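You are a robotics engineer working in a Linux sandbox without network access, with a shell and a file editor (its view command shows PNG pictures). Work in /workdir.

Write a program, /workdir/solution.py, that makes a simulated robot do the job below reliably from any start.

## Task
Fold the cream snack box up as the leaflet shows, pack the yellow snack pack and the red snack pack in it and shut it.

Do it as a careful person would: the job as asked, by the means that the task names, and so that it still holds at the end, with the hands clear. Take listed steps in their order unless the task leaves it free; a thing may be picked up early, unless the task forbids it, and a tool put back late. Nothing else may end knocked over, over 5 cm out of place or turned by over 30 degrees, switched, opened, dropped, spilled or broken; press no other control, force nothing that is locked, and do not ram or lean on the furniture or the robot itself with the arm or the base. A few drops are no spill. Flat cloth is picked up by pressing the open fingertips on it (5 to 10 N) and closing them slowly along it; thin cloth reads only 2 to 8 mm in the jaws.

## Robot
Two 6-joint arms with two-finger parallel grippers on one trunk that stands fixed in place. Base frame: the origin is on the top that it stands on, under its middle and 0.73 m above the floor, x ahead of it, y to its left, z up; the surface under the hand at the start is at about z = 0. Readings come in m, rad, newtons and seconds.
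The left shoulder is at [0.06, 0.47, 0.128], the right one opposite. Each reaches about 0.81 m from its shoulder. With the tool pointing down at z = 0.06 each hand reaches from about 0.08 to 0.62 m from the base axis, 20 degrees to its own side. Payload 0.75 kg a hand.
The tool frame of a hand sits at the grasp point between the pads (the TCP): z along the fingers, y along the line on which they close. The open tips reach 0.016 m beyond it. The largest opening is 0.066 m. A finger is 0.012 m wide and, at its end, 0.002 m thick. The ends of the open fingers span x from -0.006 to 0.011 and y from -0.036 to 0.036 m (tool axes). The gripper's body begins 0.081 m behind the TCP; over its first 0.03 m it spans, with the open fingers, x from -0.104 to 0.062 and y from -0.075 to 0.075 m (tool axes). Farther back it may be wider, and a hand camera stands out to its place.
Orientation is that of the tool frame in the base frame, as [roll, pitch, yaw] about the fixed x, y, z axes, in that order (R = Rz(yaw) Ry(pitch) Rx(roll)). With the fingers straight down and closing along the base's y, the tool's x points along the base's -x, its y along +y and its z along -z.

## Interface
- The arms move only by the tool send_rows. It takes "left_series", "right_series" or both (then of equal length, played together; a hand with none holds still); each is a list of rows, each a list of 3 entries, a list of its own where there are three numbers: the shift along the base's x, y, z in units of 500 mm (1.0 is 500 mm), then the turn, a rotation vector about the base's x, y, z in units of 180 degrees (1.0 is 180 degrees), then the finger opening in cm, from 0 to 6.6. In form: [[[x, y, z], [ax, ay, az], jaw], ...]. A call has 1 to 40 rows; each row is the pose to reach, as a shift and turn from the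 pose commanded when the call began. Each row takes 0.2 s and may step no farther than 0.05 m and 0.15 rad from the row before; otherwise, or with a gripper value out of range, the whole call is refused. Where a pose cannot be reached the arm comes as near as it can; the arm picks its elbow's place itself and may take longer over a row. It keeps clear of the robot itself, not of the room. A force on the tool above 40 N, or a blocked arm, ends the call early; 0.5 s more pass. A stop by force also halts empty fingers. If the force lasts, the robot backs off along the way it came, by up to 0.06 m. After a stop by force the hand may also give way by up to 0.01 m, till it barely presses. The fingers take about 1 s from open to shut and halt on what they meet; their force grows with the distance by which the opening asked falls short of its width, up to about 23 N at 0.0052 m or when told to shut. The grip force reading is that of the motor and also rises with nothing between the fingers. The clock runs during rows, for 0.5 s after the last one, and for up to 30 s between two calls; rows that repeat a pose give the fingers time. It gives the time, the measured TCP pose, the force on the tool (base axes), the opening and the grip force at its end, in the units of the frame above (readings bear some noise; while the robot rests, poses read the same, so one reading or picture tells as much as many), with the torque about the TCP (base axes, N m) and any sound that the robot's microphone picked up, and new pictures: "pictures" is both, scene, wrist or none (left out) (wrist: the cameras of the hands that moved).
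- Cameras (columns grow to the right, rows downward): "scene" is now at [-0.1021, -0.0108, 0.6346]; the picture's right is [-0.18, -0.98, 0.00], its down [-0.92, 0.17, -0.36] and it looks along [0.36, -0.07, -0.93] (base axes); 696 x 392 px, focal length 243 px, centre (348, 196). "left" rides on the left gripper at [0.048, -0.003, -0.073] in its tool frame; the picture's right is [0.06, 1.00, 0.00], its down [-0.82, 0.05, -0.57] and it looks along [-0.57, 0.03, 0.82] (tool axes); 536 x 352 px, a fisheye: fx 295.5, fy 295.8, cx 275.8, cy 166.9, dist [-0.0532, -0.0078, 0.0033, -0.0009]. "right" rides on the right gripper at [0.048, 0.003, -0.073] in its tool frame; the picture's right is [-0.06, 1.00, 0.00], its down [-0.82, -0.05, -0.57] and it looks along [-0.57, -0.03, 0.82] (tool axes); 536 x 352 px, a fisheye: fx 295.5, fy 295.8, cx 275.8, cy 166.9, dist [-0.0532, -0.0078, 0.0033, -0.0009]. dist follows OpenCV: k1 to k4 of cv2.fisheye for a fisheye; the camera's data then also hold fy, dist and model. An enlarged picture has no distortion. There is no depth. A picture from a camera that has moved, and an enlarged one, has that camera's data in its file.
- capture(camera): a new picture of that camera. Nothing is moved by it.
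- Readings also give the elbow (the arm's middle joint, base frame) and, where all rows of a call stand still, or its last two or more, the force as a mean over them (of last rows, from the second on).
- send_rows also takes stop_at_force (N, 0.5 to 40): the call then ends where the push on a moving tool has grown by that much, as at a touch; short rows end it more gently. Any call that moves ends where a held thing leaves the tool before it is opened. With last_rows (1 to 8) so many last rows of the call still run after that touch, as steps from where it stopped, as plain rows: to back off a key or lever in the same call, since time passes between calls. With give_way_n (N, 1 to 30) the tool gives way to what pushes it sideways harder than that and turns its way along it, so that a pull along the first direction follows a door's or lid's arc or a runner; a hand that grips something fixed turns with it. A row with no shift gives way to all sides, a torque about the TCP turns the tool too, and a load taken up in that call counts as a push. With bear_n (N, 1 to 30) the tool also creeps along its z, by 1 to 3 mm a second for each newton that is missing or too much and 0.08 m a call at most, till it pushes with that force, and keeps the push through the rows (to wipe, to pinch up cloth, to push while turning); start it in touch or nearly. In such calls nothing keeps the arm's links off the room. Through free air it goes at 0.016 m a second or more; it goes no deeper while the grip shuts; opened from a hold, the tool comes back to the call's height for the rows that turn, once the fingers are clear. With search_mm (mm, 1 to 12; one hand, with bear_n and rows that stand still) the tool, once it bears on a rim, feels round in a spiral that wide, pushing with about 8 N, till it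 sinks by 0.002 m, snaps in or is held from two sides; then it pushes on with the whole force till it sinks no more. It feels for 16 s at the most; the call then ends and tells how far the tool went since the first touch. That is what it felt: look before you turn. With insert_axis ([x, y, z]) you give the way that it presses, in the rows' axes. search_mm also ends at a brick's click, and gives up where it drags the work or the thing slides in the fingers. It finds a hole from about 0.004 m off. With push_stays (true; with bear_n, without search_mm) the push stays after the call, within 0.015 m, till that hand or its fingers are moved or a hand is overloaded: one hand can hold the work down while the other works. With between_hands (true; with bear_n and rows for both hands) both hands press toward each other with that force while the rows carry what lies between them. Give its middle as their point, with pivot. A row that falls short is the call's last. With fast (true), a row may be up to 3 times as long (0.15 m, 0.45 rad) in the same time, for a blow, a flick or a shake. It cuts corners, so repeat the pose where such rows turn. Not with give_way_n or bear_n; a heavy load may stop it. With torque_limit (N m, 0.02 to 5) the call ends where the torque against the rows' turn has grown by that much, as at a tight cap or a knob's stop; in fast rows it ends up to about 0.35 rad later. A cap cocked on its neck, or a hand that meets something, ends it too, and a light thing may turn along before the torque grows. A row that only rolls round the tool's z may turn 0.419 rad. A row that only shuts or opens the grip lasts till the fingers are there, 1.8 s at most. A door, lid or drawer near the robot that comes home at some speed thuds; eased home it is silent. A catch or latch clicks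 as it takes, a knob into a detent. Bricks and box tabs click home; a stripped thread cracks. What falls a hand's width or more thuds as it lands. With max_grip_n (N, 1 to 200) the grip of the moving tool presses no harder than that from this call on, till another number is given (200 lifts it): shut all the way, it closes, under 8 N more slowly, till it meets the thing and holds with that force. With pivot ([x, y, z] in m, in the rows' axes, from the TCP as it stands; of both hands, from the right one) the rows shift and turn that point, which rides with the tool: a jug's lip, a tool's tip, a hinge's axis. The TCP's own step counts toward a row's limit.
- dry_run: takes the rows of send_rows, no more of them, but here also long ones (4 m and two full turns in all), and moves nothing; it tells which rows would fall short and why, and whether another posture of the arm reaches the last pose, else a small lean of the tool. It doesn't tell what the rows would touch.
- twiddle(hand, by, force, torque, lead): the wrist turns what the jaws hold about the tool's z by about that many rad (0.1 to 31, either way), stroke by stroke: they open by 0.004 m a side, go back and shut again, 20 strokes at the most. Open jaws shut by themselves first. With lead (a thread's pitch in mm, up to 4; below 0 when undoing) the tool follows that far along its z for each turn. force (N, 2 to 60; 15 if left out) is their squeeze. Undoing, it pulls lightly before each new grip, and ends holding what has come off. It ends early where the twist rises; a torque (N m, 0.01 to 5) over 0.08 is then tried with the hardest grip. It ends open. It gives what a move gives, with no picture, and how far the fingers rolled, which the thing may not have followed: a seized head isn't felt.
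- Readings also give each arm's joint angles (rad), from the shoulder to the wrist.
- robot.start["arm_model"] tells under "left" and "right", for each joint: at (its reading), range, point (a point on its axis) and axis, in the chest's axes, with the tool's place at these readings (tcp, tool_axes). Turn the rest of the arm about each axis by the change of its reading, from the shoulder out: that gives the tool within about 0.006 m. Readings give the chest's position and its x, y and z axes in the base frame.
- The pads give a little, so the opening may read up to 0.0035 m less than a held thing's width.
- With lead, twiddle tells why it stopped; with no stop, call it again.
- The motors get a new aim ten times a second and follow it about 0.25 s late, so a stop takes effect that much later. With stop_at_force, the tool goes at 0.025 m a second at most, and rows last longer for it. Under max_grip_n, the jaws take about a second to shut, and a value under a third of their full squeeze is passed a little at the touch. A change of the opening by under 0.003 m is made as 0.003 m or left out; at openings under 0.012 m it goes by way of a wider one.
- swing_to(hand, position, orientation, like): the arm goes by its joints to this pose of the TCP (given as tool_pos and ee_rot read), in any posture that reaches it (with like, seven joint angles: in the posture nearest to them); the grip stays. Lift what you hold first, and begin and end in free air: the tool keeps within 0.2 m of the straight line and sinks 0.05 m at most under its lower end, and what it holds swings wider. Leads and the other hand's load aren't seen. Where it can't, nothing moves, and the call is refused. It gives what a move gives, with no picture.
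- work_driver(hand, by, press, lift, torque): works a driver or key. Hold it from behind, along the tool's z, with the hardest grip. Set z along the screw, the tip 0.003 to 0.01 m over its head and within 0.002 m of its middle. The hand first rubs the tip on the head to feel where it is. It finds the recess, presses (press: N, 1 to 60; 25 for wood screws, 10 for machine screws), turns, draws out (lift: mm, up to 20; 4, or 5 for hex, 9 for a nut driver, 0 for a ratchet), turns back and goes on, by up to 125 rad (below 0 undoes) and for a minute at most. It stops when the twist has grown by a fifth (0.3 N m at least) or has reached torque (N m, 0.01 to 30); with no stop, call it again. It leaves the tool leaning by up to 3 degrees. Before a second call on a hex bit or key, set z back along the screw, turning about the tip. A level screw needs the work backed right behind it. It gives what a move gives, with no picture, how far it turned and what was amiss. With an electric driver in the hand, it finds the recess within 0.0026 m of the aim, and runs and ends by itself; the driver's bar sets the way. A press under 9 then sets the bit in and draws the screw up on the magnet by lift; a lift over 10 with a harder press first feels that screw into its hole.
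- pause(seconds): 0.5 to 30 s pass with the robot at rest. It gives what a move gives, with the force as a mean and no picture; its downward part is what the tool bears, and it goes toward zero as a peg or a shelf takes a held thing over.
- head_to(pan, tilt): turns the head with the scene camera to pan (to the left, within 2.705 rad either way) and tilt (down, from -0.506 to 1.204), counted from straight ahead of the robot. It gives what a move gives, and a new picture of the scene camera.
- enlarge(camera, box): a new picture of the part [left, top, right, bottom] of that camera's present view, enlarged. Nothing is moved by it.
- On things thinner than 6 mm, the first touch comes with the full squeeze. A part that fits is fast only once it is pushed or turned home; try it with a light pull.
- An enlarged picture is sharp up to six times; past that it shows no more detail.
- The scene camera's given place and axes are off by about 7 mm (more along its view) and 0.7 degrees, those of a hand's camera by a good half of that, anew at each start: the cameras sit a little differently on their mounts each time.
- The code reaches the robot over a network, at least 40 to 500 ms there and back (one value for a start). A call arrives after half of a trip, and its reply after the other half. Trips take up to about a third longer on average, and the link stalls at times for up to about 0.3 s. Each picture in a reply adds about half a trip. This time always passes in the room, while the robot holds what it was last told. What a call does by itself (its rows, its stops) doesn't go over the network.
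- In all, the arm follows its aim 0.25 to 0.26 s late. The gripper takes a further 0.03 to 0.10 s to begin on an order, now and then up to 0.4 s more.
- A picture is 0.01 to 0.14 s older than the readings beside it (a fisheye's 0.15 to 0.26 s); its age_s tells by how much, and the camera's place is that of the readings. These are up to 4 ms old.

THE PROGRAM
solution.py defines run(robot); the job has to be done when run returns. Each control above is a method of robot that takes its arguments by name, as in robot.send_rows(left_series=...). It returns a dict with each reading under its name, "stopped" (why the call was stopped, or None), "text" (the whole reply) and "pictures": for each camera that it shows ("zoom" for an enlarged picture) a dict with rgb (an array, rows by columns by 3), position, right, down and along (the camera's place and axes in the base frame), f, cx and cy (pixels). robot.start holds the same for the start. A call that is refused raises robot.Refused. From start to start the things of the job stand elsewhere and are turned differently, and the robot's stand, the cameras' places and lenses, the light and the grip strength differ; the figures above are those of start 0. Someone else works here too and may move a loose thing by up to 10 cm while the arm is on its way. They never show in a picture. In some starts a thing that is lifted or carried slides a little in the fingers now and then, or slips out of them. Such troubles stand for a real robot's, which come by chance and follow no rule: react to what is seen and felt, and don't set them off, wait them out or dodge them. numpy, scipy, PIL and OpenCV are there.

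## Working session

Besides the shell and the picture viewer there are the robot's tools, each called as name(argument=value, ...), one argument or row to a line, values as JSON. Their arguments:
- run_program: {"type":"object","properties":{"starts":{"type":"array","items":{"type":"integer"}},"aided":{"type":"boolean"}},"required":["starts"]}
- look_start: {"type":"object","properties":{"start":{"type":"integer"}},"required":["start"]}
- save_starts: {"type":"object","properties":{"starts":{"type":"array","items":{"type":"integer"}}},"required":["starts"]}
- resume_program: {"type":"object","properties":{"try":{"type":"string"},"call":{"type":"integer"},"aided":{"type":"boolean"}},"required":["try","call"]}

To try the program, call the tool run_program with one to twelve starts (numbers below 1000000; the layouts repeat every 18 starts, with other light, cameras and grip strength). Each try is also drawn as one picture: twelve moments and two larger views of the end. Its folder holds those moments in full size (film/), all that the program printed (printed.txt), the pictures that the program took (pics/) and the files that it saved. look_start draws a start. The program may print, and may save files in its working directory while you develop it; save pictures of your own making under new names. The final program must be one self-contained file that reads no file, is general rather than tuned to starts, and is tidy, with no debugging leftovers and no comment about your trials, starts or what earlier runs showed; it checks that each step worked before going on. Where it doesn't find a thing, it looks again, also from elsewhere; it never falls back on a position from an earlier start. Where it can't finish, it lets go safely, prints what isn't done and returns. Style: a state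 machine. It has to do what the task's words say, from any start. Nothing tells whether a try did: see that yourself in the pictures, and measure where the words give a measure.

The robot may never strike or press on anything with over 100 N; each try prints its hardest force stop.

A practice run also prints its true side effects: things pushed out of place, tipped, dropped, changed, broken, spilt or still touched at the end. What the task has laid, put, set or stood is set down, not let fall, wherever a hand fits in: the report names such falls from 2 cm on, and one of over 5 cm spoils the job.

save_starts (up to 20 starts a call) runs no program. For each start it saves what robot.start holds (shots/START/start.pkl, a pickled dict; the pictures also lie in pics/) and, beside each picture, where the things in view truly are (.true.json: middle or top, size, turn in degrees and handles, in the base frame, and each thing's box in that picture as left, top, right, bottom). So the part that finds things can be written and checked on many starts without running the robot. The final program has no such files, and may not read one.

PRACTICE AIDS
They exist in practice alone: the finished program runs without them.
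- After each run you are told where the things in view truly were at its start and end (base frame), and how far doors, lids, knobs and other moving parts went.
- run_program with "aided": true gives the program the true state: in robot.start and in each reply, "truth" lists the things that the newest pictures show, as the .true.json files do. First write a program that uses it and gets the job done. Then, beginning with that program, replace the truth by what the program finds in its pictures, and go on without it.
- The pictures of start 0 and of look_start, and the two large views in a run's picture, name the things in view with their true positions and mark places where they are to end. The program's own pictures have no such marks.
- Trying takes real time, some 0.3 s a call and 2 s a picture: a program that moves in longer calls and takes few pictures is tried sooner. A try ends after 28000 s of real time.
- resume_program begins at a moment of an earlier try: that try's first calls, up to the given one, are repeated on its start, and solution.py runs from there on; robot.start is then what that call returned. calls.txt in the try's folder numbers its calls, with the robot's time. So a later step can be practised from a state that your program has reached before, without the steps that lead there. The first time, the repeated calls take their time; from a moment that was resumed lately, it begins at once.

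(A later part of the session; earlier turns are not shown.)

run_program(
  starts=[1,2,4,6,9,10,11,16,17,18,23,31],
  aided=true,
)

```text
start 1: the program ran to its end; ended at 2318 s after 907 calls; force stops 0; side effects: none; picture: runs/082_start1/film.png
truly, at the start (base frame, m): cream snack box middle [0.104, -0.173, 0.002], turned 162.0 degrees; yellow snack pack middle [0.176, 0.221, 0.02], turned 107.0 degrees; cream snack box inside top [0.104, -0.174, 0.003], turned 162.0 degrees; red snack pack middle [0.145, 0.31, 0.02], turned 111.0 degrees; box leaflet middle [0.481, -0.107, 0.133], turned -100.0 degrees; cream snack box left front ear middle [0.253, -0.102, 0.002], turned to -0.0 degrees (shut 90.0, open 0.0); cream snack box left side middle [0.218, -0.209, 0.002], turned to 0.0 degrees (shut 90.0, open 0.0); small board middle [0.161, 0.266, 0.005], turned 109.0 degrees; cream snack box front wall middle [0.139, -0.066, 0.002], turned to -0.0 degrees (shut 90.0, open 0.0); cream snack box wall top middle [0.148, -0.038, 0.002], turned to -0.0 degrees (shut 90.0, open 0.0); cream snack box inner wall middle [0.157, -0.011, 0.002], turned to -0.0 degrees (shut 90.0, open 0.0); cream snack box left back ear middle [0.184, -0.316, 0.002], turned to 0.0 degrees (shut 90.0, open 0.0); cream snack box back wall middle [0.07, -0.279, 0.002], turned to -0.0 degrees (shut 90.0, open 0.0); cream snack box right front ear middle [0.025, -0.029, 0.002], turned to -0.0 degrees (shut 90.0, open 0.0); cream snack box right side middle [-0.009, -0.136, 0.002], turned to 0.0 degrees (shut 90.0, open 0.0); cream snack box left lid wing middle [0.14, -0.418, 0.002], turned to 0.0 degrees (shut 90.0, open 0.0)
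truly, at the end (base frame, m): cream snack box middle [0.227, 0.035, 0.002], turned 47.0 degrees; yellow snack pack middle [0.191, 0.017, 0.014], turned 47.0 degrees; cream snack box inside top [0.226, 0.036, 0.003], turned 47.0 degrees; red snack pack middle [0.145, 0.311, 0.02], turned 111.0 degrees; cream snack box right lid wing middle [0.167, 0.217, 0.102], turned to 81.9 degrees (shut 90.0, open 0.0); small board middle [0.16, 0.267, 0.005], turned 109.0 degrees; box leaflet middle [0.481, -0.107, 0.133], turned -100.0 degrees
truly, parts that move: cream snack box left front ear turns from 90 (shut) to 0 (open) degrees: -0 at the start, -43.4 to 144.7 on the way, 89.6 at the end; cream snack box left side turns from 90 (shut) to 0 (open) degrees: 0 at the start, 0 to 150.1 on the way, 89.7 at the end; cream snack box front wall turns from 90 (shut) to 0 (open) degrees: -0 at the start, -0.1 to 90.7 on the way, 89.5 at the end; cream snack box wall top turns from 90 (shut) to 0 (open) degrees: -0 at the start, -0 to 97.9 on the way, 79.5 at the end; cream snack box inner wall turns from 90 (shut) to 0 (open) degrees: -0 at the start, -0 to 114.8 on the way, 99.6 at the end; cream snack box left back ear turns from 90 (shut) to 0 (open) degrees: 0 at the start, -43.4 to 160 on the way, 89.3 at the end; cream snack box back wall turns from 90 (shut) to 0 (open) degrees: -0 at the start, -1.9 to 90.5 on the way, 25.1 at the end; cream snack box right front ear turns from 90 (shut) to 0 (open) degrees: -0 at the start, -62.6 to 164 on the way, 89.6 at the end
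While packing the snack packs: the red snack pack is nowhere to be seen
While packing the snack packs: the red snack pack is nowhere to be seen
While packing the snack packs: the red snack pack is nowhere to be seen
While packing the snack packs: the red snack pack is nowhere to be seen
While packing the snack packs: the red snack pack is nowhere to be seen
While packing the snack packs: the red snack pack is nowhere to be seen
While packing the snack packs: the red snack pack is nowhere to be seen
While packing the snack packs: the red snack pack is nowhere to be seen
While packing the snack packs: the red snack pack is nowhere to be seen
While packing the snack packs: the red snack pack is nowhere to be seen
While packing the snack packs: the red snack pack is nowhere to be seen
While packing the snack packs: the red snack pack is nowhere to be seen
While packing the snack packs: the red snack pack is nowhere to be seen
Stopped, as it went wrong too often. Not done: packing the snack packs; shutting the lid; seeing that the lid stays shut

start 2: the simulator could not run this start; take another

start 4: the program ran to its end; ended at 2455 s after 1048 calls; force stops 1, the hardest at 43 N; side effects: none; picture: runs/082_start4/film.png
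truly, at the start (base frame, m): cream snack box middle [0.031, -0.185, 0.002], turned 145.0 degrees; yellow snack pack middle [0.014, 0.284, 0.02], turned -63.0 degrees; cream snack box inside top [0.03, -0.187, 0.003], turned 145.0 degrees; red snack pack middle [0.06, 0.202, 0.02], turned -59.0 degrees; box leaflet middle [0.409, -0.081, 0.133], turned -87.0 degrees; cream snack box left side middle [0.129, -0.255, 0.002], turned to -0.0 degrees (shut 90.0, open 0.0); cream snack box left front ear middle [0.194, -0.163, 0.002], turned to -0.0 degrees (shut 90.0, open 0.0); cream snack box left back ear middle [0.065, -0.346, 0.002], turned to 0.0 degrees (shut 90.0, open 0.0); cream snack box front wall middle [0.096, -0.094, 0.002], turned to -0.0 degrees (shut 90.0, open 0.0); cream snack box wall top middle [0.113, -0.07, 0.002], turned to -0.0 degrees (shut 90.0, open 0.0); cream snack box left lid wing middle [-0.008, -0.43, 0.002], turned to 0.0 degrees (shut 90.0, open 0.0); cream snack box inner wall middle [0.129, -0.047, 0.002], turned to -0.0 degrees (shut 90.0, open 0.0)
truly, at the end (base frame, m): cream snack box middle [0.22, 0.028, 0.002], turned -1.0 degrees; yellow snack pack middle [0.18, 0.037, 0.014], turned 2.0 degrees; cream snack box inside top [0.22, 0.03, 0.003], turned -1.0 degrees; red snack pack middle [0.252, 0.038, 0.014], turned 1.0 degrees
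truly, parts that move: cream snack box left side turns from 90 (shut) to 0 (open) degrees: -0 at the start, -0 to 149.5 on the way, 89.7 at the end; cream snack box left front ear turns from 90 (shut) to 0 (open) degrees: -0 at the start, -39.9 to 158.9 on the way, 89.6 at the end; cream snack box left back ear turns from 90 (shut) to 0 (open) degrees: 0 at the start, -39.8 to 149.7 on the way, 89.4 at the end; cream snack box front wall turns from 90 (shut) to 0 (open) degrees: -0 at the start, -0.1 to 90.9 on the way, 89.5 at the end; cream snack box wall top turns from 90 (shut) to 0 (open) degrees: -0 at the start, -0.1 to 97.6 on the way, 93.7 at the end; cream snack box left lid wing turns from 90 (shut) to 0 (open) degrees: 0 at the start, 0 to 172 on the way, 102.3 at the end; cream snack box inner wall turns from 90 (shut) to 0 (open) degrees: -0 at the start, -0 to 111.8 on the way, 85.5 at the end; cream snack box right side turns from 90 (shut) to 0 (open) degrees: 0 at the start, 0 to 150.2 on the way, 90.4 at the end
While rolling the front wall in: stopped in row 6 (right hand): the held thing left the tool; the commanded pose is now the measured one
While shutting the lid: stopped in row 10 (left hand): the force on the tool passed its limit at 43 N (the readings are from after the stop); the commanded pose is now the measured one
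The box is folded, packed and shut.

start 6: the simulator could not run this start; take another

start 9: the simulator could not run this start; take another

start 10: the simulator could not run this start; take another

start 11: the simulator could not run this start; take another

start 16: the program ran to its end; ended at 2633 s after 1044 calls; force stops 1, the hardest at 48 N; side effects: none; picture: runs/082_start16/film.png
truly, at the start (base frame, m): cream snack box middle [0.082, -0.209, 0.002], turned 178.0 degrees; yellow snack pack middle [0.146, 0.174, 0.02], turned -37.0 degrees; cream snack box inside top [0.082, -0.211, 0.003], turned 178.0 degrees; red snack pack middle [0.222, 0.12, 0.02], turned -33.0 degrees; box leaflet middle [0.416, -0.258, 0.133], turned -91.0 degrees; cream snack box left lid wing middle [0.185, -0.435, 0.002], turned to 0.0 degrees (shut 90.0, open 0.0); cream snack box left back ear middle [0.198, -0.325, 0.002], turned to 0.0 degrees (shut 90.0, open 0.0); cream snack box left side middle [0.202, -0.213, 0.002], turned to 0.0 degrees (shut 90.0, open 0.0); cream snack box lid middle [0.075, -0.428, 0.002], turned to 0.0 degrees (shut 90.0, open 0.0); cream snack box lid flap middle [0.072, -0.531, 0.002], turned to 0.0 degrees (shut 90.0, open 0.0); cream snack box back wall middle [0.079, -0.321, 0.002], turned to -0.0 degrees (shut 90.0, open 0.0)
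truly, at the end (base frame, m): cream snack box middle [0.149, -0.055, 0.002], turned 140.0 degrees; yellow snack pack middle [0.117, -0.037, 0.014], turned -41.0 degrees; red snack pack middle [0.168, -0.085, 0.014], turned -42.0 degrees; box leaflet middle [0.416, -0.258, 0.133], turned -91.0 degrees
truly, parts that move: cream snack box left lid wing turns from 90 (shut) to 0 (open) degrees: 0 at the start, 0 to 172 on the way, 102.1 at the end; cream snack box left back ear turns from 90 (shut) to 0 (open) degrees: 0 at the start, -45.6 to 149.7 on the way, 89.4 at the end; cream snack box left side turns from 90 (shut) to 0 (open) degrees: 0 at the start, 0 to 150.9 on the way, 90.3 at the end; cream snack box lid turns from 90 (shut) to 0 (open) degrees: 0 at the start, -4.7 to 86.3 on the way, 86.2 at the end; cream snack box lid flap turns from 90 (shut) to 0 (open) degrees: 0 at the start, 0 to 116.6 on the way, 91.2 at the end; cream snack box back wall turns from 90 (shut) to 0 (open) degrees: -0 at the start, -2.2 to 90.5 on the way, 87 at the end; cream snack box left front ear turns from 90 (shut) to 0 (open) degrees: -0 at the start, -45.6 to 151.6 on the way, 89.6 at the end; cream snack box inner wall turns from 90 (shut) to 0 (open) degrees: -0 at the start, -0 to 111.6 on the way, 97.5 at the end
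While folding the wings in: stopped in row 12 (right hand): the force on the tool passed its limit at 48 N (the readings are from after the stop); the commanded pose is now the measured one
While packing the snack packs: the red snack pack is not where it was
While packing the snack packs: the red snack pack is not where it was
While shutting the lid: the box is not to be made out
While shutting the lid: the box is not to be made out
While shutting the lid: the box is not to be made out
While shutting the lid: the box is not to be made out
While shutting the lid: the box is not to be made out
While shutting the lid: the box is not to be made out
While shutting the lid: the box is not to be made out
While shutting the lid: the box is not to be made out
While shutting the lid: the box is not to be made out
While shutting the lid: the box is not to be made out
While shutting the lid: the box is not to be made out
While shutting the lid: the box is not to be made out
While seeing that the lid stays shut: the box is not to be made out
While seeing that the lid stays shut: the box is not to be made out
While seeing that the lid stays shut: the box is not to be made out
While seeing that the lid stays shut: the box is not to be made out
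While seeing that the lid stays shut: the box is not to be made out
While seeing that the lid stays shut: the box is not to be made out
Stopped, as it went wrong too often. Not done: seeing that the lid stays shut

start 17: the simulator could not run this start; take another

start 18: the simulator could not run this start; take another

start 23: the program ran to its end; ended at 2090 s after 887 calls; force stops 1, the hardest at 42 N; side effects: none; picture: runs/082_start23/film.png
truly, at the start (base frame, m): cream snack box middle [0.124, 0.232, 0.002], turned -20.0 degrees; yellow snack pack middle [0.207, -0.164, 0.02], turned -150.0 degrees; cream snack box inside top [0.124, 0.234, 0.003], turned -20.0 degrees; red snack pack middle [0.128, -0.214, 0.02], turned -146.0 degrees; cream snack box right lid wing middle [0.303, 0.404, 0.002], turned to 0.0 degrees (shut 90.0, open 0.0); cream snack box lid middle [0.199, 0.438, 0.002], turned to 0.0 degrees (shut 90.0, open 0.0); cream snack box right back ear middle [0.274, 0.297, 0.002], turned to 0.0 degrees (shut 90.0, open 0.0); cream snack box lid flap middle [0.234, 0.535, 0.002], turned to 0.0 degrees (shut 90.0, open 0.0); cream snack box back wall middle [0.162, 0.338, 0.002], turned to -0.0 degrees (shut 90.0, open 0.0); cream snack box left lid wing middle [0.097, 0.479, 0.002], turned to 0.0 degrees (shut 90.0, open 0.0); cream snack box right side middle [0.236, 0.192, 0.002], turned to 0.0 degrees (shut 90.0, open 0.0); cream snack box left back ear middle [0.05, 0.378, 0.002], turned to 0.0 degrees (shut 90.0, open 0.0); small board middle [0.168, -0.189, 0.005], turned -148.0 degrees; cream snack box left side middle [0.011, 0.273, 0.002], turned to 0.0 degrees (shut 90.0, open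 0.0); cream snack box right front ear middle [0.198, 0.086, 0.002], turned to -0.0 degrees (shut 90.0, open 0.0)
truly, at the end (base frame, m): cream snack box middle [0.162, 0.112, 0.002], turned -146.0 degrees; cream snack box inside top [0.163, 0.11, 0.003], turned -146.0 degrees; cream snack box left front ear middle [0.17, 0.217, 0.027], turned to 89.6 degrees (shut 90.0, open 0.0); cream snack box left side middle [0.24, 0.164, 0.027], turned to 89.7 degrees (shut 90.0, open 0.0); cream snack box left lid wing middle [0.235, 0.156, 0.033], turned to 102.6 degrees (shut 90.0, open 0.0)
truly, parts that move: cream snack box right lid wing turns from 90 (shut) to 0 (open) degrees: 0 at the start, 0 to 172 on the way, 102.7 at the end; cream snack box lid turns from 90 (shut) to 0 (open) degrees: 0 at the start, -8.8 to 92.3 on the way, 92.3 at the end; cream snack box right back ear turns from 90 (shut) to 0 (open) degrees: 0 at the start, -30.9 to 159.2 on the way, 89.8 at the end; cream snack box lid flap turns from 90 (shut) to 0 (open) degrees: 0 at the start, 0 to 116.3 on the way, 87.3 at the end; cream snack box back wall turns from 90 (shut) to 0 (open) degrees: -0 at the start, -2.3 to 90.6 on the way, 87.6 at the end; cream snack box left lid wing turns from 90 (shut) to 0 (open) degrees: 0 at the start, 0 to 172 on the way, 102.6 at the end; cream snack box right side turns from 90 (shut) to 0 (open) degrees: 0 at the start, 0 to 147.4 on the way, 91.2 at the end; cream snack box left back ear turns from 90 (shut) to 0 (open) degrees: 0 at the start, -45.8 to 151.7 on the way, 89.5 at the end
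While folding the wings in: stopped in row 19 (left hand): the force on the tool passed its limit at 42 N (the readings are from after the stop); the commanded pose is now the measured one
The box is folded, packed and shut.

start 31: the program ran to its end; ended at 2514 s after 1080 calls; force stops 3, the hardest at 45 N; side effects: none; picture: runs/082_start31/film.png
truly, at the start (base frame, m): cream snack box middle [0.095, -0.253, 0.002], turned -168.0 degrees; yellow snack pack middle [0.159, 0.133, 0.02], turned 54.0 degrees; cream snack box inside top [0.095, -0.255, 0.003], turned -168.0 degrees; red snack pack middle [0.211, 0.211, 0.02], turned 58.0 degrees; box leaflet middle [0.381, -0.262, 0.133], turned -90.0 degrees; cream snack box left back ear middle [0.234, -0.338, 0.002], turned to 0.0 degrees (shut 90.0, open 0.0); cream snack box left lid wing middle [0.247, -0.449, 0.002], turned to 0.0 degrees (shut 90.0, open 0.0); cream snack box lid middle [0.139, -0.468, 0.002], turned to 0.0 degrees (shut 90.0, open 0.0); cream snack box back wall middle [0.117, -0.363, 0.002], turned to -0.0 degrees (shut 90.0, open 0.0); cream snack box left side middle [0.212, -0.229, 0.002], turned to 0.0 degrees (shut 90.0, open 0.0); cream snack box lid flap middle [0.16, -0.568, 0.002], turned to 0.0 degrees (shut 90.0, open 0.0); small board middle [0.185, 0.172, 0.005], turned 56.0 degrees; cream snack box right back ear middle [0.0, -0.387, 0.002], turned to 0.0 degrees (shut 90.0, open 0.0); cream snack box left front ear middle [0.189, -0.119, 0.002], turned to -0.0 degrees (shut 90.0, open 0.0)
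truly, at the end (base frame, m): cream snack box middle [0.142, -0.11, 0.002], turned 130.0 degrees; yellow snack pack middle [0.111, -0.089, 0.014], turned 130.0 degrees; red snack pack middle [0.156, -0.143, 0.014], turned -49.0 degrees; box leaflet middle [0.381, -0.262, 0.133], turned -90.0 degrees; cream snack box left lid wing middle [0.197, -0.18, 0.042], turned to 94.3 degrees (shut 90.0, open 0.0); cream snack box left side middle [0.202, -0.183, 0.027], turned to 90.1 degrees (shut 90.0, open 0.0)
truly, parts that move: cream snack box left back ear turns from 90 (shut) to 0 (open) degrees: 0 at the start, -70.2 to 146.7 on the way, 89.4 at the end; cream snack box left lid wing turns from 90 (shut) to 0 (open) degrees: 0 at the start, 0 to 161.1 on the way, 94.3 at the end; cream snack box lid turns from 90 (shut) to 0 (open) degrees: 0 at the start, -1.4 to 86.6 on the way, 86.5 at the end; cream snack box back wall turns from 90 (shut) to 0 (open) degrees: -0 at the start, -2.1 to 90.5 on the way, 87 at the end; cream snack box left side turns from 90 (shut) to 0 (open) degrees: 0 at the start, 0 to 158.2 on the way, 90.1 at the end; cream snack box lid flap turns from 90 (shut) to 0 (open) degrees: 0 at the start, 0 to 118.9 on the way, 91.1 at the end; cream snack box right back ear turns from 90 (shut) to 0 (open) degrees: 0 at the start, -39.2 to 150 on the way, 90 at the end; cream snack box left front ear turns from 90 (shut) to 0 (open) degrees: -0 at the start, -70.2 to 152.3 on the way, 89.6 at the end
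While raising the sides: stopped in row 4 (left hand): the arm was blocked (hand on something outside); the commanded pose is now the measured one
While raising the sides: stopped in row 3 (left hand): the arm was blocked (hand on something outside); the commanded pose is now the measured one
While raising the sides: stopped in row 4 (left hand): the arm was blocked (hand on something outside); the commanded pose is now the measured one
While raising the sides: stopped in row 4 (left hand): the arm was blocked (hand on something outside); the commanded pose is now the measured one
While raising the sides: stopped in row 4 (left hand): the arm was blocked (hand on something outside); the commanded pose is now the measured one
While raising the sides: stopped in row 4 (left hand): the arm was blocked (hand on something outside); the commanded pose is now the measured one
While raising the sides: stopped in row 4 (left hand): the force on the tool passed its limit at 40 N (the readings are from after the stop); the commanded pose is now the measured one
While folding the wings in: stopped in row 13 (right hand): the force on the tool passed its limit at 45 N (the readings are from after the stop); the commanded pose is now the measured one
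While folding the wings in: stopped in row 20 (right hand): the force on the tool passed its limit at 44 N (the readings are from after the stop); the commanded pose is now the measured one
While packing the snack packs: stopped in row 7 (left hand): the held thing left the tool; the commanded pose is now the measured one
While seeing that the lid stays shut: the box is not to be made out
While seeing that the lid stays shut: the box is not to be made out
While seeing that the lid stays shut: the box is not to be made out
The box is folded, packed and shut.
```

```bash
cd /workdir; ls runs | grep 082; for s in 2 6 9; do ls runs/082_start$s 2>/dev/null | head -3; done; for s in 1 4 16 23 31; do tail -2 runs/082_start$s/log.txt | cut -c1-250; done; cat lq.sh; free -g | head -2
```

```text
082_start1
082_start10
082_start11
082_start16
082_start17
082_start18
082_start2
082_start23
082_start31
082_start4
082_start6
082_start9
log.txt
pics
printed.txt
log.txt
pics
printed.txt
log.txt
pics
printed.txt
END pack LS90 RS90 LF90 RF90 LB89 RB87 F90 T80 I100 B25 L27 P73 LW103 RW82
took 3302s, 907 calls, clock 2318 {'send_rows': 1349, 'swing_to': 7, 'head_to': 71, 'enlarge': 121, 'capture': 287, 'pause': 160}
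END done LS90 RS90 LF90 RF90 LB89 RB90 F90 T94 I86 B88 L94 P86 LW102 RW102
took 3578s, 1048 calls, clock 2455 {'send_rows': 1666, 'swing_to': 8, 'head_to': 4, 'enlarge': 486, 'capture': 222, 'pause': 153}
END check LS90 RS89 LF90 RF90 LB89 RB89 F90 T82 I98 B87 L86 P91 LW102 RW92
took 4028s, 1044 calls, clock 2579 {'send_rows': 1466, 'swing_to': 6, 'head_to': 4, 'enlarge': 356, 'capture': 326, 'pause': 164}
END done LS90 RS91 LF90 RF90 LB90 RB90 F90 T94 I85 B88 L92 P87 LW103 RW103
took 2584s, 887 calls, clock 2090 {'send_rows': 1566, 'swing_to': 11, 'head_to': 6, 'enlarge': 56, 'capture': 233, 'pause': 165}
END done LS90 RS91 LF90 RF90 LB89 RB90 F90 T84 I96 B87 L86 P91 LW94 RW91
took 3555s, 1080 calls, clock 2503 {'send_rows': 1637, 'swing_to': 15, 'head_to': 4, 'enlarge': 133, 'capture': 217, 'pause': 145}
#!/bin/bash
# lq.sh run from-pattern [width]: compact log from the first line that matches
sed -E 's/ +/ /g; s/\[ /[/g; s/ \]/]/g; s/ e-?[0-9]+,-?[0-9]+,-?[0-9.]+//; s/hand out of reach, approached as far as the arm can: row [0-9, ]*/OOR /; s/the force on the tool passed its limit at/F/; s/\(the readings.*//; s/; the commanded.*//' runs/$1/log.txt | grep -v "PRINT.*\(out of reach\|stopped in\)" | awk -v p="$2" '$0~p{f=1} f' | cut -c1-${3:-120}
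               total        used        free      shared  buff/cache   available
Mem:               3           0           3           0           0           3
```

```bash
cd /workdir; grep -v "^[0-9]* *\(hooked\|raise\|tipped\|crimp\|seen\|over\)" runs/082_start31/log.txt | sed 's/  */ /g' | cut -c1-170 | head -150
```

```text
11 survey @99,-253,-168 e5,0,-0.2 l389,-261e8 b190,170e5 r218,209e7 y165,131e6 edges []
97 look @100,-253,-168 e5,0,-0.2 0.99 
 cal l 10 off [-0.4 -0.2 0.1 1.2 -0.1 -1.1] shift [ 6.3 -2.8 -1.8] cam [0.5 4.8 7.8] miss 0.8 2.5
 cal r 10 off [-0.3 0. 0.6 1.1 -0.5 -0.6] shift [ 7.3 -2.8 1.1] cam [ 2.8 -1. 0.3] miss 1.2 2.0
97 Raise left side a little 0.4 l[1 5] r[-5 1]
!! 105 stopped in row 4 (left hand): the arm was blocked (hand on something outside); the commanded pose is now the m < play1536 push1527
105 PRINT While raising the sides: stopped in row 4 (left hand): the arm was blocked (hand on something outside); the commanded pose is now the measured one
117 look @99,-253,-168 e6,0,-0.2 0.98 
117 Drag for Raise left side a little to 70,-139,-168 1.0 l[ 3 -1] r[0 0]
129 look @82,-154,-165 e6,0,0.2 0.99 
129 Raise left side a little 0.2 l[1 3] r[-3 -1]
!! 135 stopped in row 3 (left hand): the arm was blocked (hand on something outside); the commanded pose is now the m < play1536 push1527
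135 PRINT While raising the sides: stopped in row 3 (left hand): the arm was blocked (hand on something outside); the commanded pose is now the measured one
147 look @82,-153,-165 e5,-1,0.3 0.99 
147 Raise left side a little 0.3 l[1 0] r[-3 -1]
!! 156 stopped in row 4 (left hand): the arm was blocked (hand on something outside); the commanded pose is now the m < play1536 push1527
156 PRINT While raising the sides: stopped in row 4 (left hand): the arm was blocked (hand on something outside); the commanded pose is now the measured one
169 look @81,-154,-165 e5,0,-0.4 1.00 
169 Raise left side a little 0.4 l[2 5] r[ 2 -2]
!! 175 stopped in row 4 (left hand): the arm was blocked (hand on something outside); the commanded pose is now the m < play1536 push1527
175 PRINT While raising the sides: stopped in row 4 (left hand): the arm was blocked (hand on something outside); the commanded pose is now the measured one
187 look @80,-154,-165 e5,0,-0.2 1.00 
187 Raise left side a little 0.7 l[1 3] r[-2 -2]
!! 195 stopped in row 4 (left hand): the arm was blocked (hand on something outside); the commanded pose is now the m < play1536 push1527
195 PRINT While raising the sides: stopped in row 4 (left hand): the arm was blocked (hand on something outside); the commanded pose is now the measured one
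207 look @79,-154,-165 e6,0,-0.1 0.99 
207 Raise left side a little 0.8 l[1 5] r[-3 -1]
!! 214 stopped in row 4 (left hand): the arm was blocked (hand on something outside); the commanded pose is now the m < play1536 push1527
214 PRINT While raising the sides: stopped in row 4 (left hand): the arm was blocked (hand on something outside); the commanded pose is now the measured one
227 look @79,-154,-165 e5,0,-0.0 0.99 
227 Drag for Raise left side a little to 70,-189,-174 0.9 r[0 0] l[2 2]
243 look @70,-184,-170 e6,0,0.5 0.99 
243 Raise left side a little 0.1 r[ 1 -3] l[1 3]
262 look LS4 @62,-183,-174 e6,0,-0.4 0.99 
262 Raise left side a little 0.6 r[2 0] l[1 6]
!! 270 stopped in row 4 (left hand): the force on the tool passed its limit at 40 N (the readings are from after the < play1540 push1527
270 PRINT While raising the sides: stopped in row 4 (left hand): the force on the tool passed its limit at 40 N (the readings are from after the stop); the commanded pose
282 look @57,-184,-175 e5,-1,0.2 0.99 
282 Raise LS 0.3 l[2 5] r[-3 -1]
309 look LS94 LF-38 LB-38 @56,-184,-175 e6,-1,0.5 0.97 
309 Carry for Raise right side a little to 110,-199,-175 21.8 r[-1 0]
322 look @109,-199,-175 e6,-1,-0.5 0.96 
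322 Raise right side a little 0.2 r[-1 0] l[0 3]
341 look RS9 @114,-200,-173 e6,0,-0.0 0.98 
341 Raise RS 0.2 r[-1 0] l[0 3]
366 look RS89 RF-20(-15) RB-20 @115,-200,-172 e6,-1,-0.5 0.93 
366 Carry for Ear LB to 105,-199,-172 0.9 r[-1 0]
381 look RF-20(-15) @103,-197,-172 e5,-1,0.1 0.94 
381 Ear LB 0.3 r[1 0] l[1 6]
396 look LS82 RF-20(-15) LB86 @103,-196,-172 e5,-1,0.1 0.94 
396 Carry for Ear RB to 70,-174,-172 1.0 r[1 0]
411 look RF-20(-15) @69,-175,-172 e6,0,0.5 0.92 
411 Ear RB 0.1 r[-1 2] l[2 2]
426 look RS79 RB87 @69,-174,-172 e6,-1,0.5 0.93 
426 Ear LF 0.2 l[3 0] r[-3 -1]
443 look LS76(79) LF89 @68,-175,-172 e6,0,0.5 0.94 
443 Carry for Ear RF to 95,-224,-172 10.2 r[2 0]
456 look LS80 @94,-223,-172 e6,0,-0.4 0.97 
456 Ear RF 1.1 r[-1 -3] l[1 6]
474 look RS76(78) RF88 @94,-223,-172 e6,-1,-0.3 0.87 
474 Raise left side again 0.1 l[1 5] r[-3 -1]
493 look LS92 @94,-224,-172 e6,-1,-0.2 0.88 
493 Raise right side again 0.3 r[-1 0] l[1 6]
514 look RS90 @94,-224,-172 e5,-1,-0.2 0.89 
514 Carry for Tip F to 70,-159,112 73.3 r[0 0]
526 look @69,-159,112 e7,-1,-0.3 0.91 
526 Tip F 0.1 r[0 0] l[-2 2]
547 look F12(15) @69,-157,112 e7,-1,-0.3 0.95 
547 Raise F 0.3 l[-3 3] r[ 1 -6]
567 look F49 @70,-160,112 e6,-1,-0.7 0.92 
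567 Roll F 0.4 l[-3 0] r[ 1 -6]
TEXT 586 heard: click, click
593 look F90 T80 I99 @69,-162,111 e5,-1,-0.2 0.84 
593 Carry for Tip B to 155,-159,106 22.5 r[0 0]
605 look @153,-159,106 e6,-1,-0.4 0.82 
605 Tip B 0.1 l[-3 0] r[-1 -3]
627 look B12 @153,-160,106 e5,-2,-0.4 0.90 
627 Raise B 1.1 r[ 0 -4] l[-4 4]
649 look LS90 B43 L22 @153,-156,108 e6,-1,0.0 0.84 
649 Carry for Twist LW to 145,-89,143 12.0 r[0 0]
661 look @145,-88,143 e5,0,-0.4 0.85 
661 Twist LW 0.7 r[ 6 -3] l[-2 2]
677 look LW66 @144,-87,143 e6,-1,0.4 0.86 
677 Carry for Twist RW to 169,-59,179 1.8 l[0 0]
690 look @168,-59,179 e6,-1,-0.5 0.90 
690 Twist RW 0.0 r[-8 -3] l[3 2]
707 look B40 RW65 @168,-58,179 e6,-1,-0.4 0.90 
707 Carry for Crimp RW to 80,-199,95 5.2 r[0 0]
722 look LW64? @81,-200,95 e5,-1,-0.4 0.86 
722 Crimp RW 0.3 l[ 0 -10] r[0 0]
!! 743 stopped in row 2 (left hand): the held thing left the tool; the commanded pose is now the measured one < run2219 play1795
!! 744 stopped in row 1 (left hand): the held thing left the tool; the commanded pose is now the measured one < run2219 play1795
!! 747 stopped in row 2 (left hand): the held thing left the tool; the commanded pose is now the measured one < run2219 play1795
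!! 754 stopped in row 13 (right hand): the force on the tool passed its limit at 45 N (the readings are from after th < play1799
754 PRINT While folding the wings in: stopped in row 13 (right hand): the force on the tool passed its limit at 45 N (the readings are from after the stop); the commanded
768 look RF90? B48(44) L20 LW66(60) RW158(90) @59,-150,104 e5,-1,0.1 0.82 x4
768 Carry for Crimp LW to 130,-199,74 12.3 r[0 0]
782 look T78 I101 B44 LW61? RW91 @129,-200,74 e5,-2,-0.5 0.79 
782 Crimp LW 0.8 r[ 0 -10] l[-5 1]
!! 806 stopped in row 2 (right hand): the held thing left the tool; the commanded pose is now the measured one < run2219 play1795
!! 809 stopped in row 2 (right hand): the held thing left the tool; the commanded pose is now the measured one < run2219 play1795
!! 816 stopped in row 20 (right hand): the force on the tool passed its limit at 44 N (the readings are from after th < play1799
816 PRINT While folding the wings in: stopped in row 20 (right hand): the force on the tool passed its limit at 44 N (the readings are from after the stop); the commanded
831 look B50(40) L20(14) LW161(95) @29,-266,84 e6,-1,-0.2 0.84 x4
831 Carry for Twist P to 145,-109,124 15.0 r[0 0]
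847 look B42(40) L11 LW95 @144,-108,123 e5,-1,-0.0 0.81 
847 Twist P 0.0 r[ 0 -6] l[-1 3]
863 look B27 P68(64) LW97? @144,-108,124 e6,-1,0.2 0.84 
867 Pack yellow 0.1 l[0 0]
!! 877 stopped in row 7 (left hand): the held thing left the tool; the commanded pose is now the measured one < play1859
877 PRINT While packing the snack packs: stopped in row 7 (left hand): the held thing left the tool; the commanded pose is now the measured one
885 look T80? I99? L13? P64? @144,-109,124 e6,-1,0.2 0.84 
889 Pack yellow 0.2 l[0 0]
907 look @144,-108,124 e6,-1,0.2 0.85 
911 Carry for Pack red to 159,-49,163 1.2 r[0 0]
929 look T78(80) I101 L9 P68 LW95 @160,-49,163 e6,-1,-0.4 0.88 
933 Raise B 2.5 r[ 0 -4] l[1 5]
952 look B43(41) L22(24) @160,-49,163 e5,-1,0.2 0.86 
956 Pack red 0.0 l[0 0]
976 look T80? I99? B41? @160,-49,163 e5,-1,0.2 0.87 
980 Carry for Shut L to 130,-114,123 2.7 l[0 0]
994 look T77(80) I102(99) B43(41) @128,-115,124 e6,-1,0.2 0.82 
994 Shut L 1.0 r[0 0] l[0 7] l[-3 0]
1007 lowered r [ 1.4 26.4 113.1] e [ 1.4 -0.4 0.1] F [ 1.6 -1.7 -0.9] w0 B90 L39 P68
1011 look RS91 LB90(86) RB90(87) T83(80) I96(99) B90 L43 @152,-104,129 e6,-2,0.4 0.86 
1016 astride l [ 0.1 -80.7 118.1] e [-0.6 0.1 2.4] F [ 4.1 -1.4 -1.2] w43 B90 L66 P68
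1018 look LB90(86) RB87? I96(99) L66 @130,-123,131 e7,0,1.1 0.79 
1021 tuck l [ -1.4 -55.8 95.8] e [-0.1 -2.2 -2.4] F [ 0.2 1.9 -2.6] w43 B90 L69 P86
1025 tuck l [ -1.7 -45.3 89.2] e [ 0.5 1.1 -0.9] F [ 3.4 1.6 -0.9] w43 B89 L72 P113
1031 tuck l [ -1.8 -50. 63. ] e [-0.2 1. -0.3] F [-0.3 2.4 -1.8] w43 B87 L85 P111
1033 tuck l [ -1. -68.8 65.7] e [-1.3 -2.1 -0.5] F [-2.3 0.6 -1.3] w64 B87 L85 P92
1035 tuck l [ -3. -68.6 62.3] e [-3.4 -0.5 11.6] F [ -4. -1.1 -16.3] w64 B87 L87 P91
1047 look RB89? I96(99) B87 L86(96) P91(88) LW94(89) @148,-112,-50 e6,-2,179.6 0.62 x8
1053 look T80? I99? L96? P88? LW94(89) RW89? @148,-112,-50 e6,-2,179.6 0.62 x8
1053 PRINT While seeing that the lid stays shut: the box is not to be made out
1058 look L94? LW94(89) @150,-114,-50 e8,-4,179.1 0.63 x8
1064 look LW94(89) @150,-114,-50 e8,-4,179.1 0.63 x8
1064 PRINT While seeing that the lid stays shut: the box is not to be made out
1069 look LW94(89) @150,-114,-50 e8,-4,179.1 0.64 x8
1069 PRINT While seeing that the lid stays shut: the box is not to be made out
1074 look LW94(89) @150,-113,-50 e8,-4,179.5 0.61 x8
1080 look LW94(89) @150,-113,-50 e8,-4,179.3 0.62 x8
1080 PRINT The box is folded, packed and shut.
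END done LS90 RS91 LF90 RF90 LB89 RB90 F90 T84 I96 B87 L86 P91 LW94 RW91
took 3555s, 1080 calls, clock 2503 {'send_rows': 1637, 'swing_to': 15, 'head_to': 4, 'enlarge': 133, 'capture': 217, 'pause': 145}
```

```bash
cd /workdir; for s in 2 6 9 10 11 17 18; do echo "$s: $(wc -l < runs/082_start$s/log.txt) $(stat -c %y runs/082_start$s/log.txt | cut -c12-19) $(tail -1 runs/082_start$s/log.txt | cut -c1-120) | $(tail -c 200 runs/082_start$s/printed.txt)"; done; stat -c '%y %n' runs/082_start{1,4,16,23,31}/log.txt | cut -c12-19,36-; ls runs/082_start2 runs/082_start2/pics | head; du -sh runs; df -h /workdir | tail -1
```

```text
2: 1 23:29:20 11 survey @93,-191,160 e9,0,-0.1 l455,-216e13 b250,142e7 r259,188e9 y244,95e9 edges [] | 
6: 1 23:29:20 11 survey @145,-145,179 e10,-6,-0.2 l478,-219e17 b173,170e15 r170,125e12 y174,219e13 edges [] | 
9: 1 23:39:56 11 survey @116,-201,-167 e1,-1,-0.2 l451,-192e7 b209,168e4 r254,155e4 y163,180e4 edges [] | 
10: 10 23:42:37 119 Raise LS 0.4 l[2 5] r[-3 -2] | 
11: 1 23:29:17 11 survey @98,-190,164 e8,-9,0.7 l487,-180e16 b198,151e14 r196,105e12 y197,199e12 edges [] | 
17: 0 23:29:24  | 
18: 1 23:39:57 11 survey @131,-219,-168 e7,6,0.5 l470,-198e13 b250,180e8 r282,145e9 y218,215e8 edges [] | 
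00:23:52 runs/082_start1/log.txt
00:28:01 runs/082_start4/log.txt
00:35:24 runs/082_start16/log.txt
00:22:29 runs/082_start23/log.txt
00:27:37 runs/082_start31/log.txt
runs/082_start2:
log.txt
pics
printed.txt
solution.py

runs/082_start2/pics:
000_left.json
000_left.png
000_right.json
3.1G	runs
/dev/vda        252G  4.5G   77G   6% /
```

```bash
cd /workdir; ./lq.sh 082_start31 '^722 Crimp' 130 | head -19; echo; ./lq.sh 082_start23 'Crimp' 130 | head -42; cat runs/082_start31/calls.txt | sed -n '750,756p' | cut -c1-200
```

```text
722 Crimp RW 0.3 l[0 -10] r[0 0]
730 crimp l [91.2 161.2 134.3] e [-0.3 1.7 -3.2] F [3.8 -2.8 0.9] w66 RW64
732 crimp l [89.5 144.7 141.3] e [0.9 2. -2.9] F [4.5 -3.2 0.6] w66 RW64
734 crimp l [78.1 144. 142.7] e [0.5 1.3 -1.5] F [-4. 3.2 -0.8] w66 RW64
736 crimp l [68.4 146. 140.3] e [1.6 4.7 -4.6] F [1.2 -2.5 1.9] w66 RW74
738 crimp l [59.1 144.9 141.1] e [0.6 4.5 -4.1] F [0.6 -4. 2.] w66 RW86
740 crimp l [50.5 145.8 142.1] e [1.1 5.4 -3.1] F [-8.8 2.5 0.5] w66 RW95
742 crimp l [42.2 145.5 142.4] e [-3.2 3.5 -2.1] F [8.3 -2.9 1.2] w55 RW112
!! 743 stopped in row 2 (left hand): the held thing left the tool
!! 744 stopped in row 1 (left hand): the held thing left the tool
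746 crimp l [36.7 143.7 143.7] e [-2.9 -2.8 1.] F [3.6 -1.8 1.8] w35 RW139
!! 747 stopped in row 2 (left hand): the held thing left the tool
749 crimp l [33.9 150.6 143.3] e [-2.7 -2.5 3.4] F [3. -1. -0.1] w20 RW156
751 crimp l [34.8 156.5 141.5] e [-2.2 -3. 4.2] F [4.5 -1. 2.2] w18 RW158
!! 754 stopped in row 13 (right hand): F 45 N 
768 look RF90? B48(44) L20 LW66(60) RW158(90) @59,-150,104 0.82 x4
768 Carry for Crimp LW to 130,-199,74 12.3 r[0 0]
782 look T78 I101 B44 LW61? RW91 @129,-200,74 0.79 
782 Crimp LW 0.8 r[0 -10] l[-5 1]

481 Carry for Crimp RW to 180,85,-91 1.6 l[0 0]
495 look @179,85,-90 0.90 
495 Crimp RW 0.1 r[0 -10] l[0 0]
502 crimp r [92.7 154.6 139.7] e [1.1 2.3 -0.9] F [2.7 -4.2 0.4] w66 RW65
504 crimp r [91. 137.6 144.1] e [2.4 2.3 -2.4] F [3.3 -3.8 0.9] w66 RW65
506 crimp r [79.3 135.8 144.8] e [1.7 0.5 -1.7] F [-3.2 3.4 -0.2] w66 RW65
508 crimp r [69.8 139.4 144.6] e [3. 5.5 -2.4] F [0.3 -2.7 1.5] w66 RW74
510 crimp r [60.6 137.4 145.7] e [2.2 4.5 -1.6] F [0.1 -3.9 1.3] w66 RW86
512 crimp r [52.2 138.9 146.] e [2.8 6. -1.3] F [-7.5 2.7 -0.4] w66 RW96
514 crimp r [43.6 139.2 145.8] e [-1.8 4.5 -0.9] F [5.8 -3.6 1.4] w55 RW113
!! 515 stopped in row 2 (right hand): the held thing left the tool
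517 crimp r [37.3 137.2 147.] e [-2.3 -1.8 1.8] F [3.4 -1.6 1.5] w36 RW139
!! 518 stopped in row 2 (right hand): the held thing left the tool
520 crimp r [34.7 144. 146.3] e [-1.9 -1.9 3.5] F [1.8 -2. 2.3] w20 RW159
522 crimp r [34.7 152.2 143.7] e [-2.3 -0.3 3.2] F [3.4 -2.7 3.9] w17 RW160
!! 525 stopped in row 19 (left hand): F 42 N 
538 look B49(41) L20 RW85(92) @276,12,-105 0.89 x4
538 Carry for Crimp LW to 180,60,-60 87.0 l[0 0]
551 look B44 L16 RW89? @180,60,-60 0.93 
551 Crimp LW 0.1 l[0 -10] r[-2 3]
558 crimp l [-92. 159.5 136.5] e [-0.3 0.4 -2.4] F [-0.5 -1.5 0.6] w66 LW65
560 crimp l [-90.3 143.4 143.8] e [-1.5 1.2 -1.8] F [-1.3 -1.8 1.3] w66 LW65
562 crimp l [-78.5 143.8 144.7] e [-0.8 1.6 -1.] F [3.6 0.6 -1.1] w66 LW66
564 crimp l [-68.9 142.8 144.3] e [-1.9 2. -1.9] F [2.8 -2. 0.] w66 LW80
566 crimp l [-57.9 141.9 145.7] e [0.5 2.1 -1.] F [0.8 -1.7 0.5] w66 LW89
568 crimp l [-49.4 142.7 146.1] e [0. 2.9 -0.6] F [6.3 0.9 1.7] w66 LW99
570 crimp l [-42.4 145.4 145.5] e [3. 3.9 -0.5] F [-7.2 -0.4 0.4] w54 LW116
!! 571 stopped in row 2 (left hand): the held thing left the tool
573 crimp l [-39. 148. 144.5] e [0.6 2.2 0.4] F [0.4 -1.3 1.4] w36 LW139
!! 574 stopped in row 2 (left hand): the held thing left the tool
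576 crimp l [-35.2 153.6 143.2] e [1.4 1.1 1.9] F [-0.8 -1.3 2.3] w20 LW158
578 crimp l [-34.9 159.3 140.8] e [2. 0.5 2.3] F [-2.7 -0.4 0.6] w18 LW160
589 look B40(36) L2(9) LW76 RW85 @181,70,-55 0.90 
589 Crimp LW 0.4 l[0 -10] r[0 3]
596 crimp l [-92.3 186.7 121.5] e [-0.8 0. -1.6] F [-0.6 -1.8 1.1] w66 LW77
598 crimp l [-89.1 171.5 131.2] e [-0.5 0. -2.3] F [-0.7 -1.9 1.6] w66 LW77
600 crimp l [-76.8 173.4 132.7] e [0.8 2. -0.9] F [1. 1.3 -0.3] w66 LW77
602 crimp l [-66.2 171.3 132.6] e [0.6 1.1 -1.8] F [0.4 -1.7 1.] w66 LW86
604 crimp l [-57. 170.9 133.6] e [1.4 1.5 -1.4] F [0.4 -1.5 1.] w66 LW93
606 crimp l [-48. 170.9 134.6] e [1.5 1.5 -0.5] F [3.2 1.3 1.4] w66 LW103
!! 607 stopped in row 2 (left hand): the held thing left the tool
609 crimp l [-42.8 172.2 135.5] e [2.7 1.3 1.6] F [-0.3 -0.9 2.6] w49 LW127
750 1784.2 s send_rows
751 1784.5 s capture
752 1789.3 s pause
753 1790.2 s send_rows
754 1793.4 s send_rows
755 1794.4 s send_rows
756 1795.5 s send_rows
```

```bash
cd /workdir; python dev/pp.py 082_start31 4 "(200,60,620,392)" 0.9 730-760; cat dev/pp.py | head -20
```

```text
320 320 [(730, '768_scene.png'), (732, '770_scene.png'), (734, '772_scene.png'), (736, '774_scene.png'), (738, '776_scene.png'), (740, '778_scene.png'), (742, '780_scene.png'), (746, '784_scene.png'), (749, '787_scene.png'), (751, '789_scene.png')]
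# pp.py run cols crop(l,t,r,b) scale call... : sheet of the pictures taken at these calls (a-b = range)
import sys,glob,cv2,numpy as np,os,re
R='runs/'+sys.argv[1];cols=int(sys.argv[2]);crop=eval(sys.argv[3]);k=float(sys.argv[4])
calls=[int(l.split()[0]) for l in open(R+'/calls.txt') if re.search('capture|enlarge|head_to',l)]
pics=sorted((f for f in glob.glob(R+'/pics/*.png') if not os.path.basename(f).startswith('000')),key=lambda f:int(os.path.basename(f).split('_')[0]))
want=[]
for a in sys.argv[5:]:
    lo,hi=(a.split('-')*2)[:2] if '-' in a else (a,a);want+=[(c,p) for c,p in zip(calls,pics) if int(lo)<=c<=int(hi) and ('-' not in a or 'scene' in p)]
print(len(calls),len(pics),[(c,os.path.basename(p)) for c,p in want]);ims=[]
for c,p in want:
    im=cv2.imread(p)
    if 'scene' in p and crop: im=im[crop[1]:crop[3],crop[0]:crop[2]]
    H=int((crop[3]-crop[1] if crop else 392)*k);im=cv2.resize(im,(im.shape[1]*H//im.shape[0],H),interpolation=cv2.INTER_CUBIC if H>im.shape[0] else cv2.INTER_AREA)
    cv2.putText(im,str(c),(4,16),0,.6,(0,0,255),2);ims.append(im)
rows=[np.hstack(ims[i:i+cols]) for i in range(0,len(ims),cols)];W=max(r.shape[1] for r in rows)
cv2.imwrite('pics/a.png',np.vstack([np.pad(r,((0,0),(0,W-r.shape[1]),(0,0))) for r in rows]))
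```

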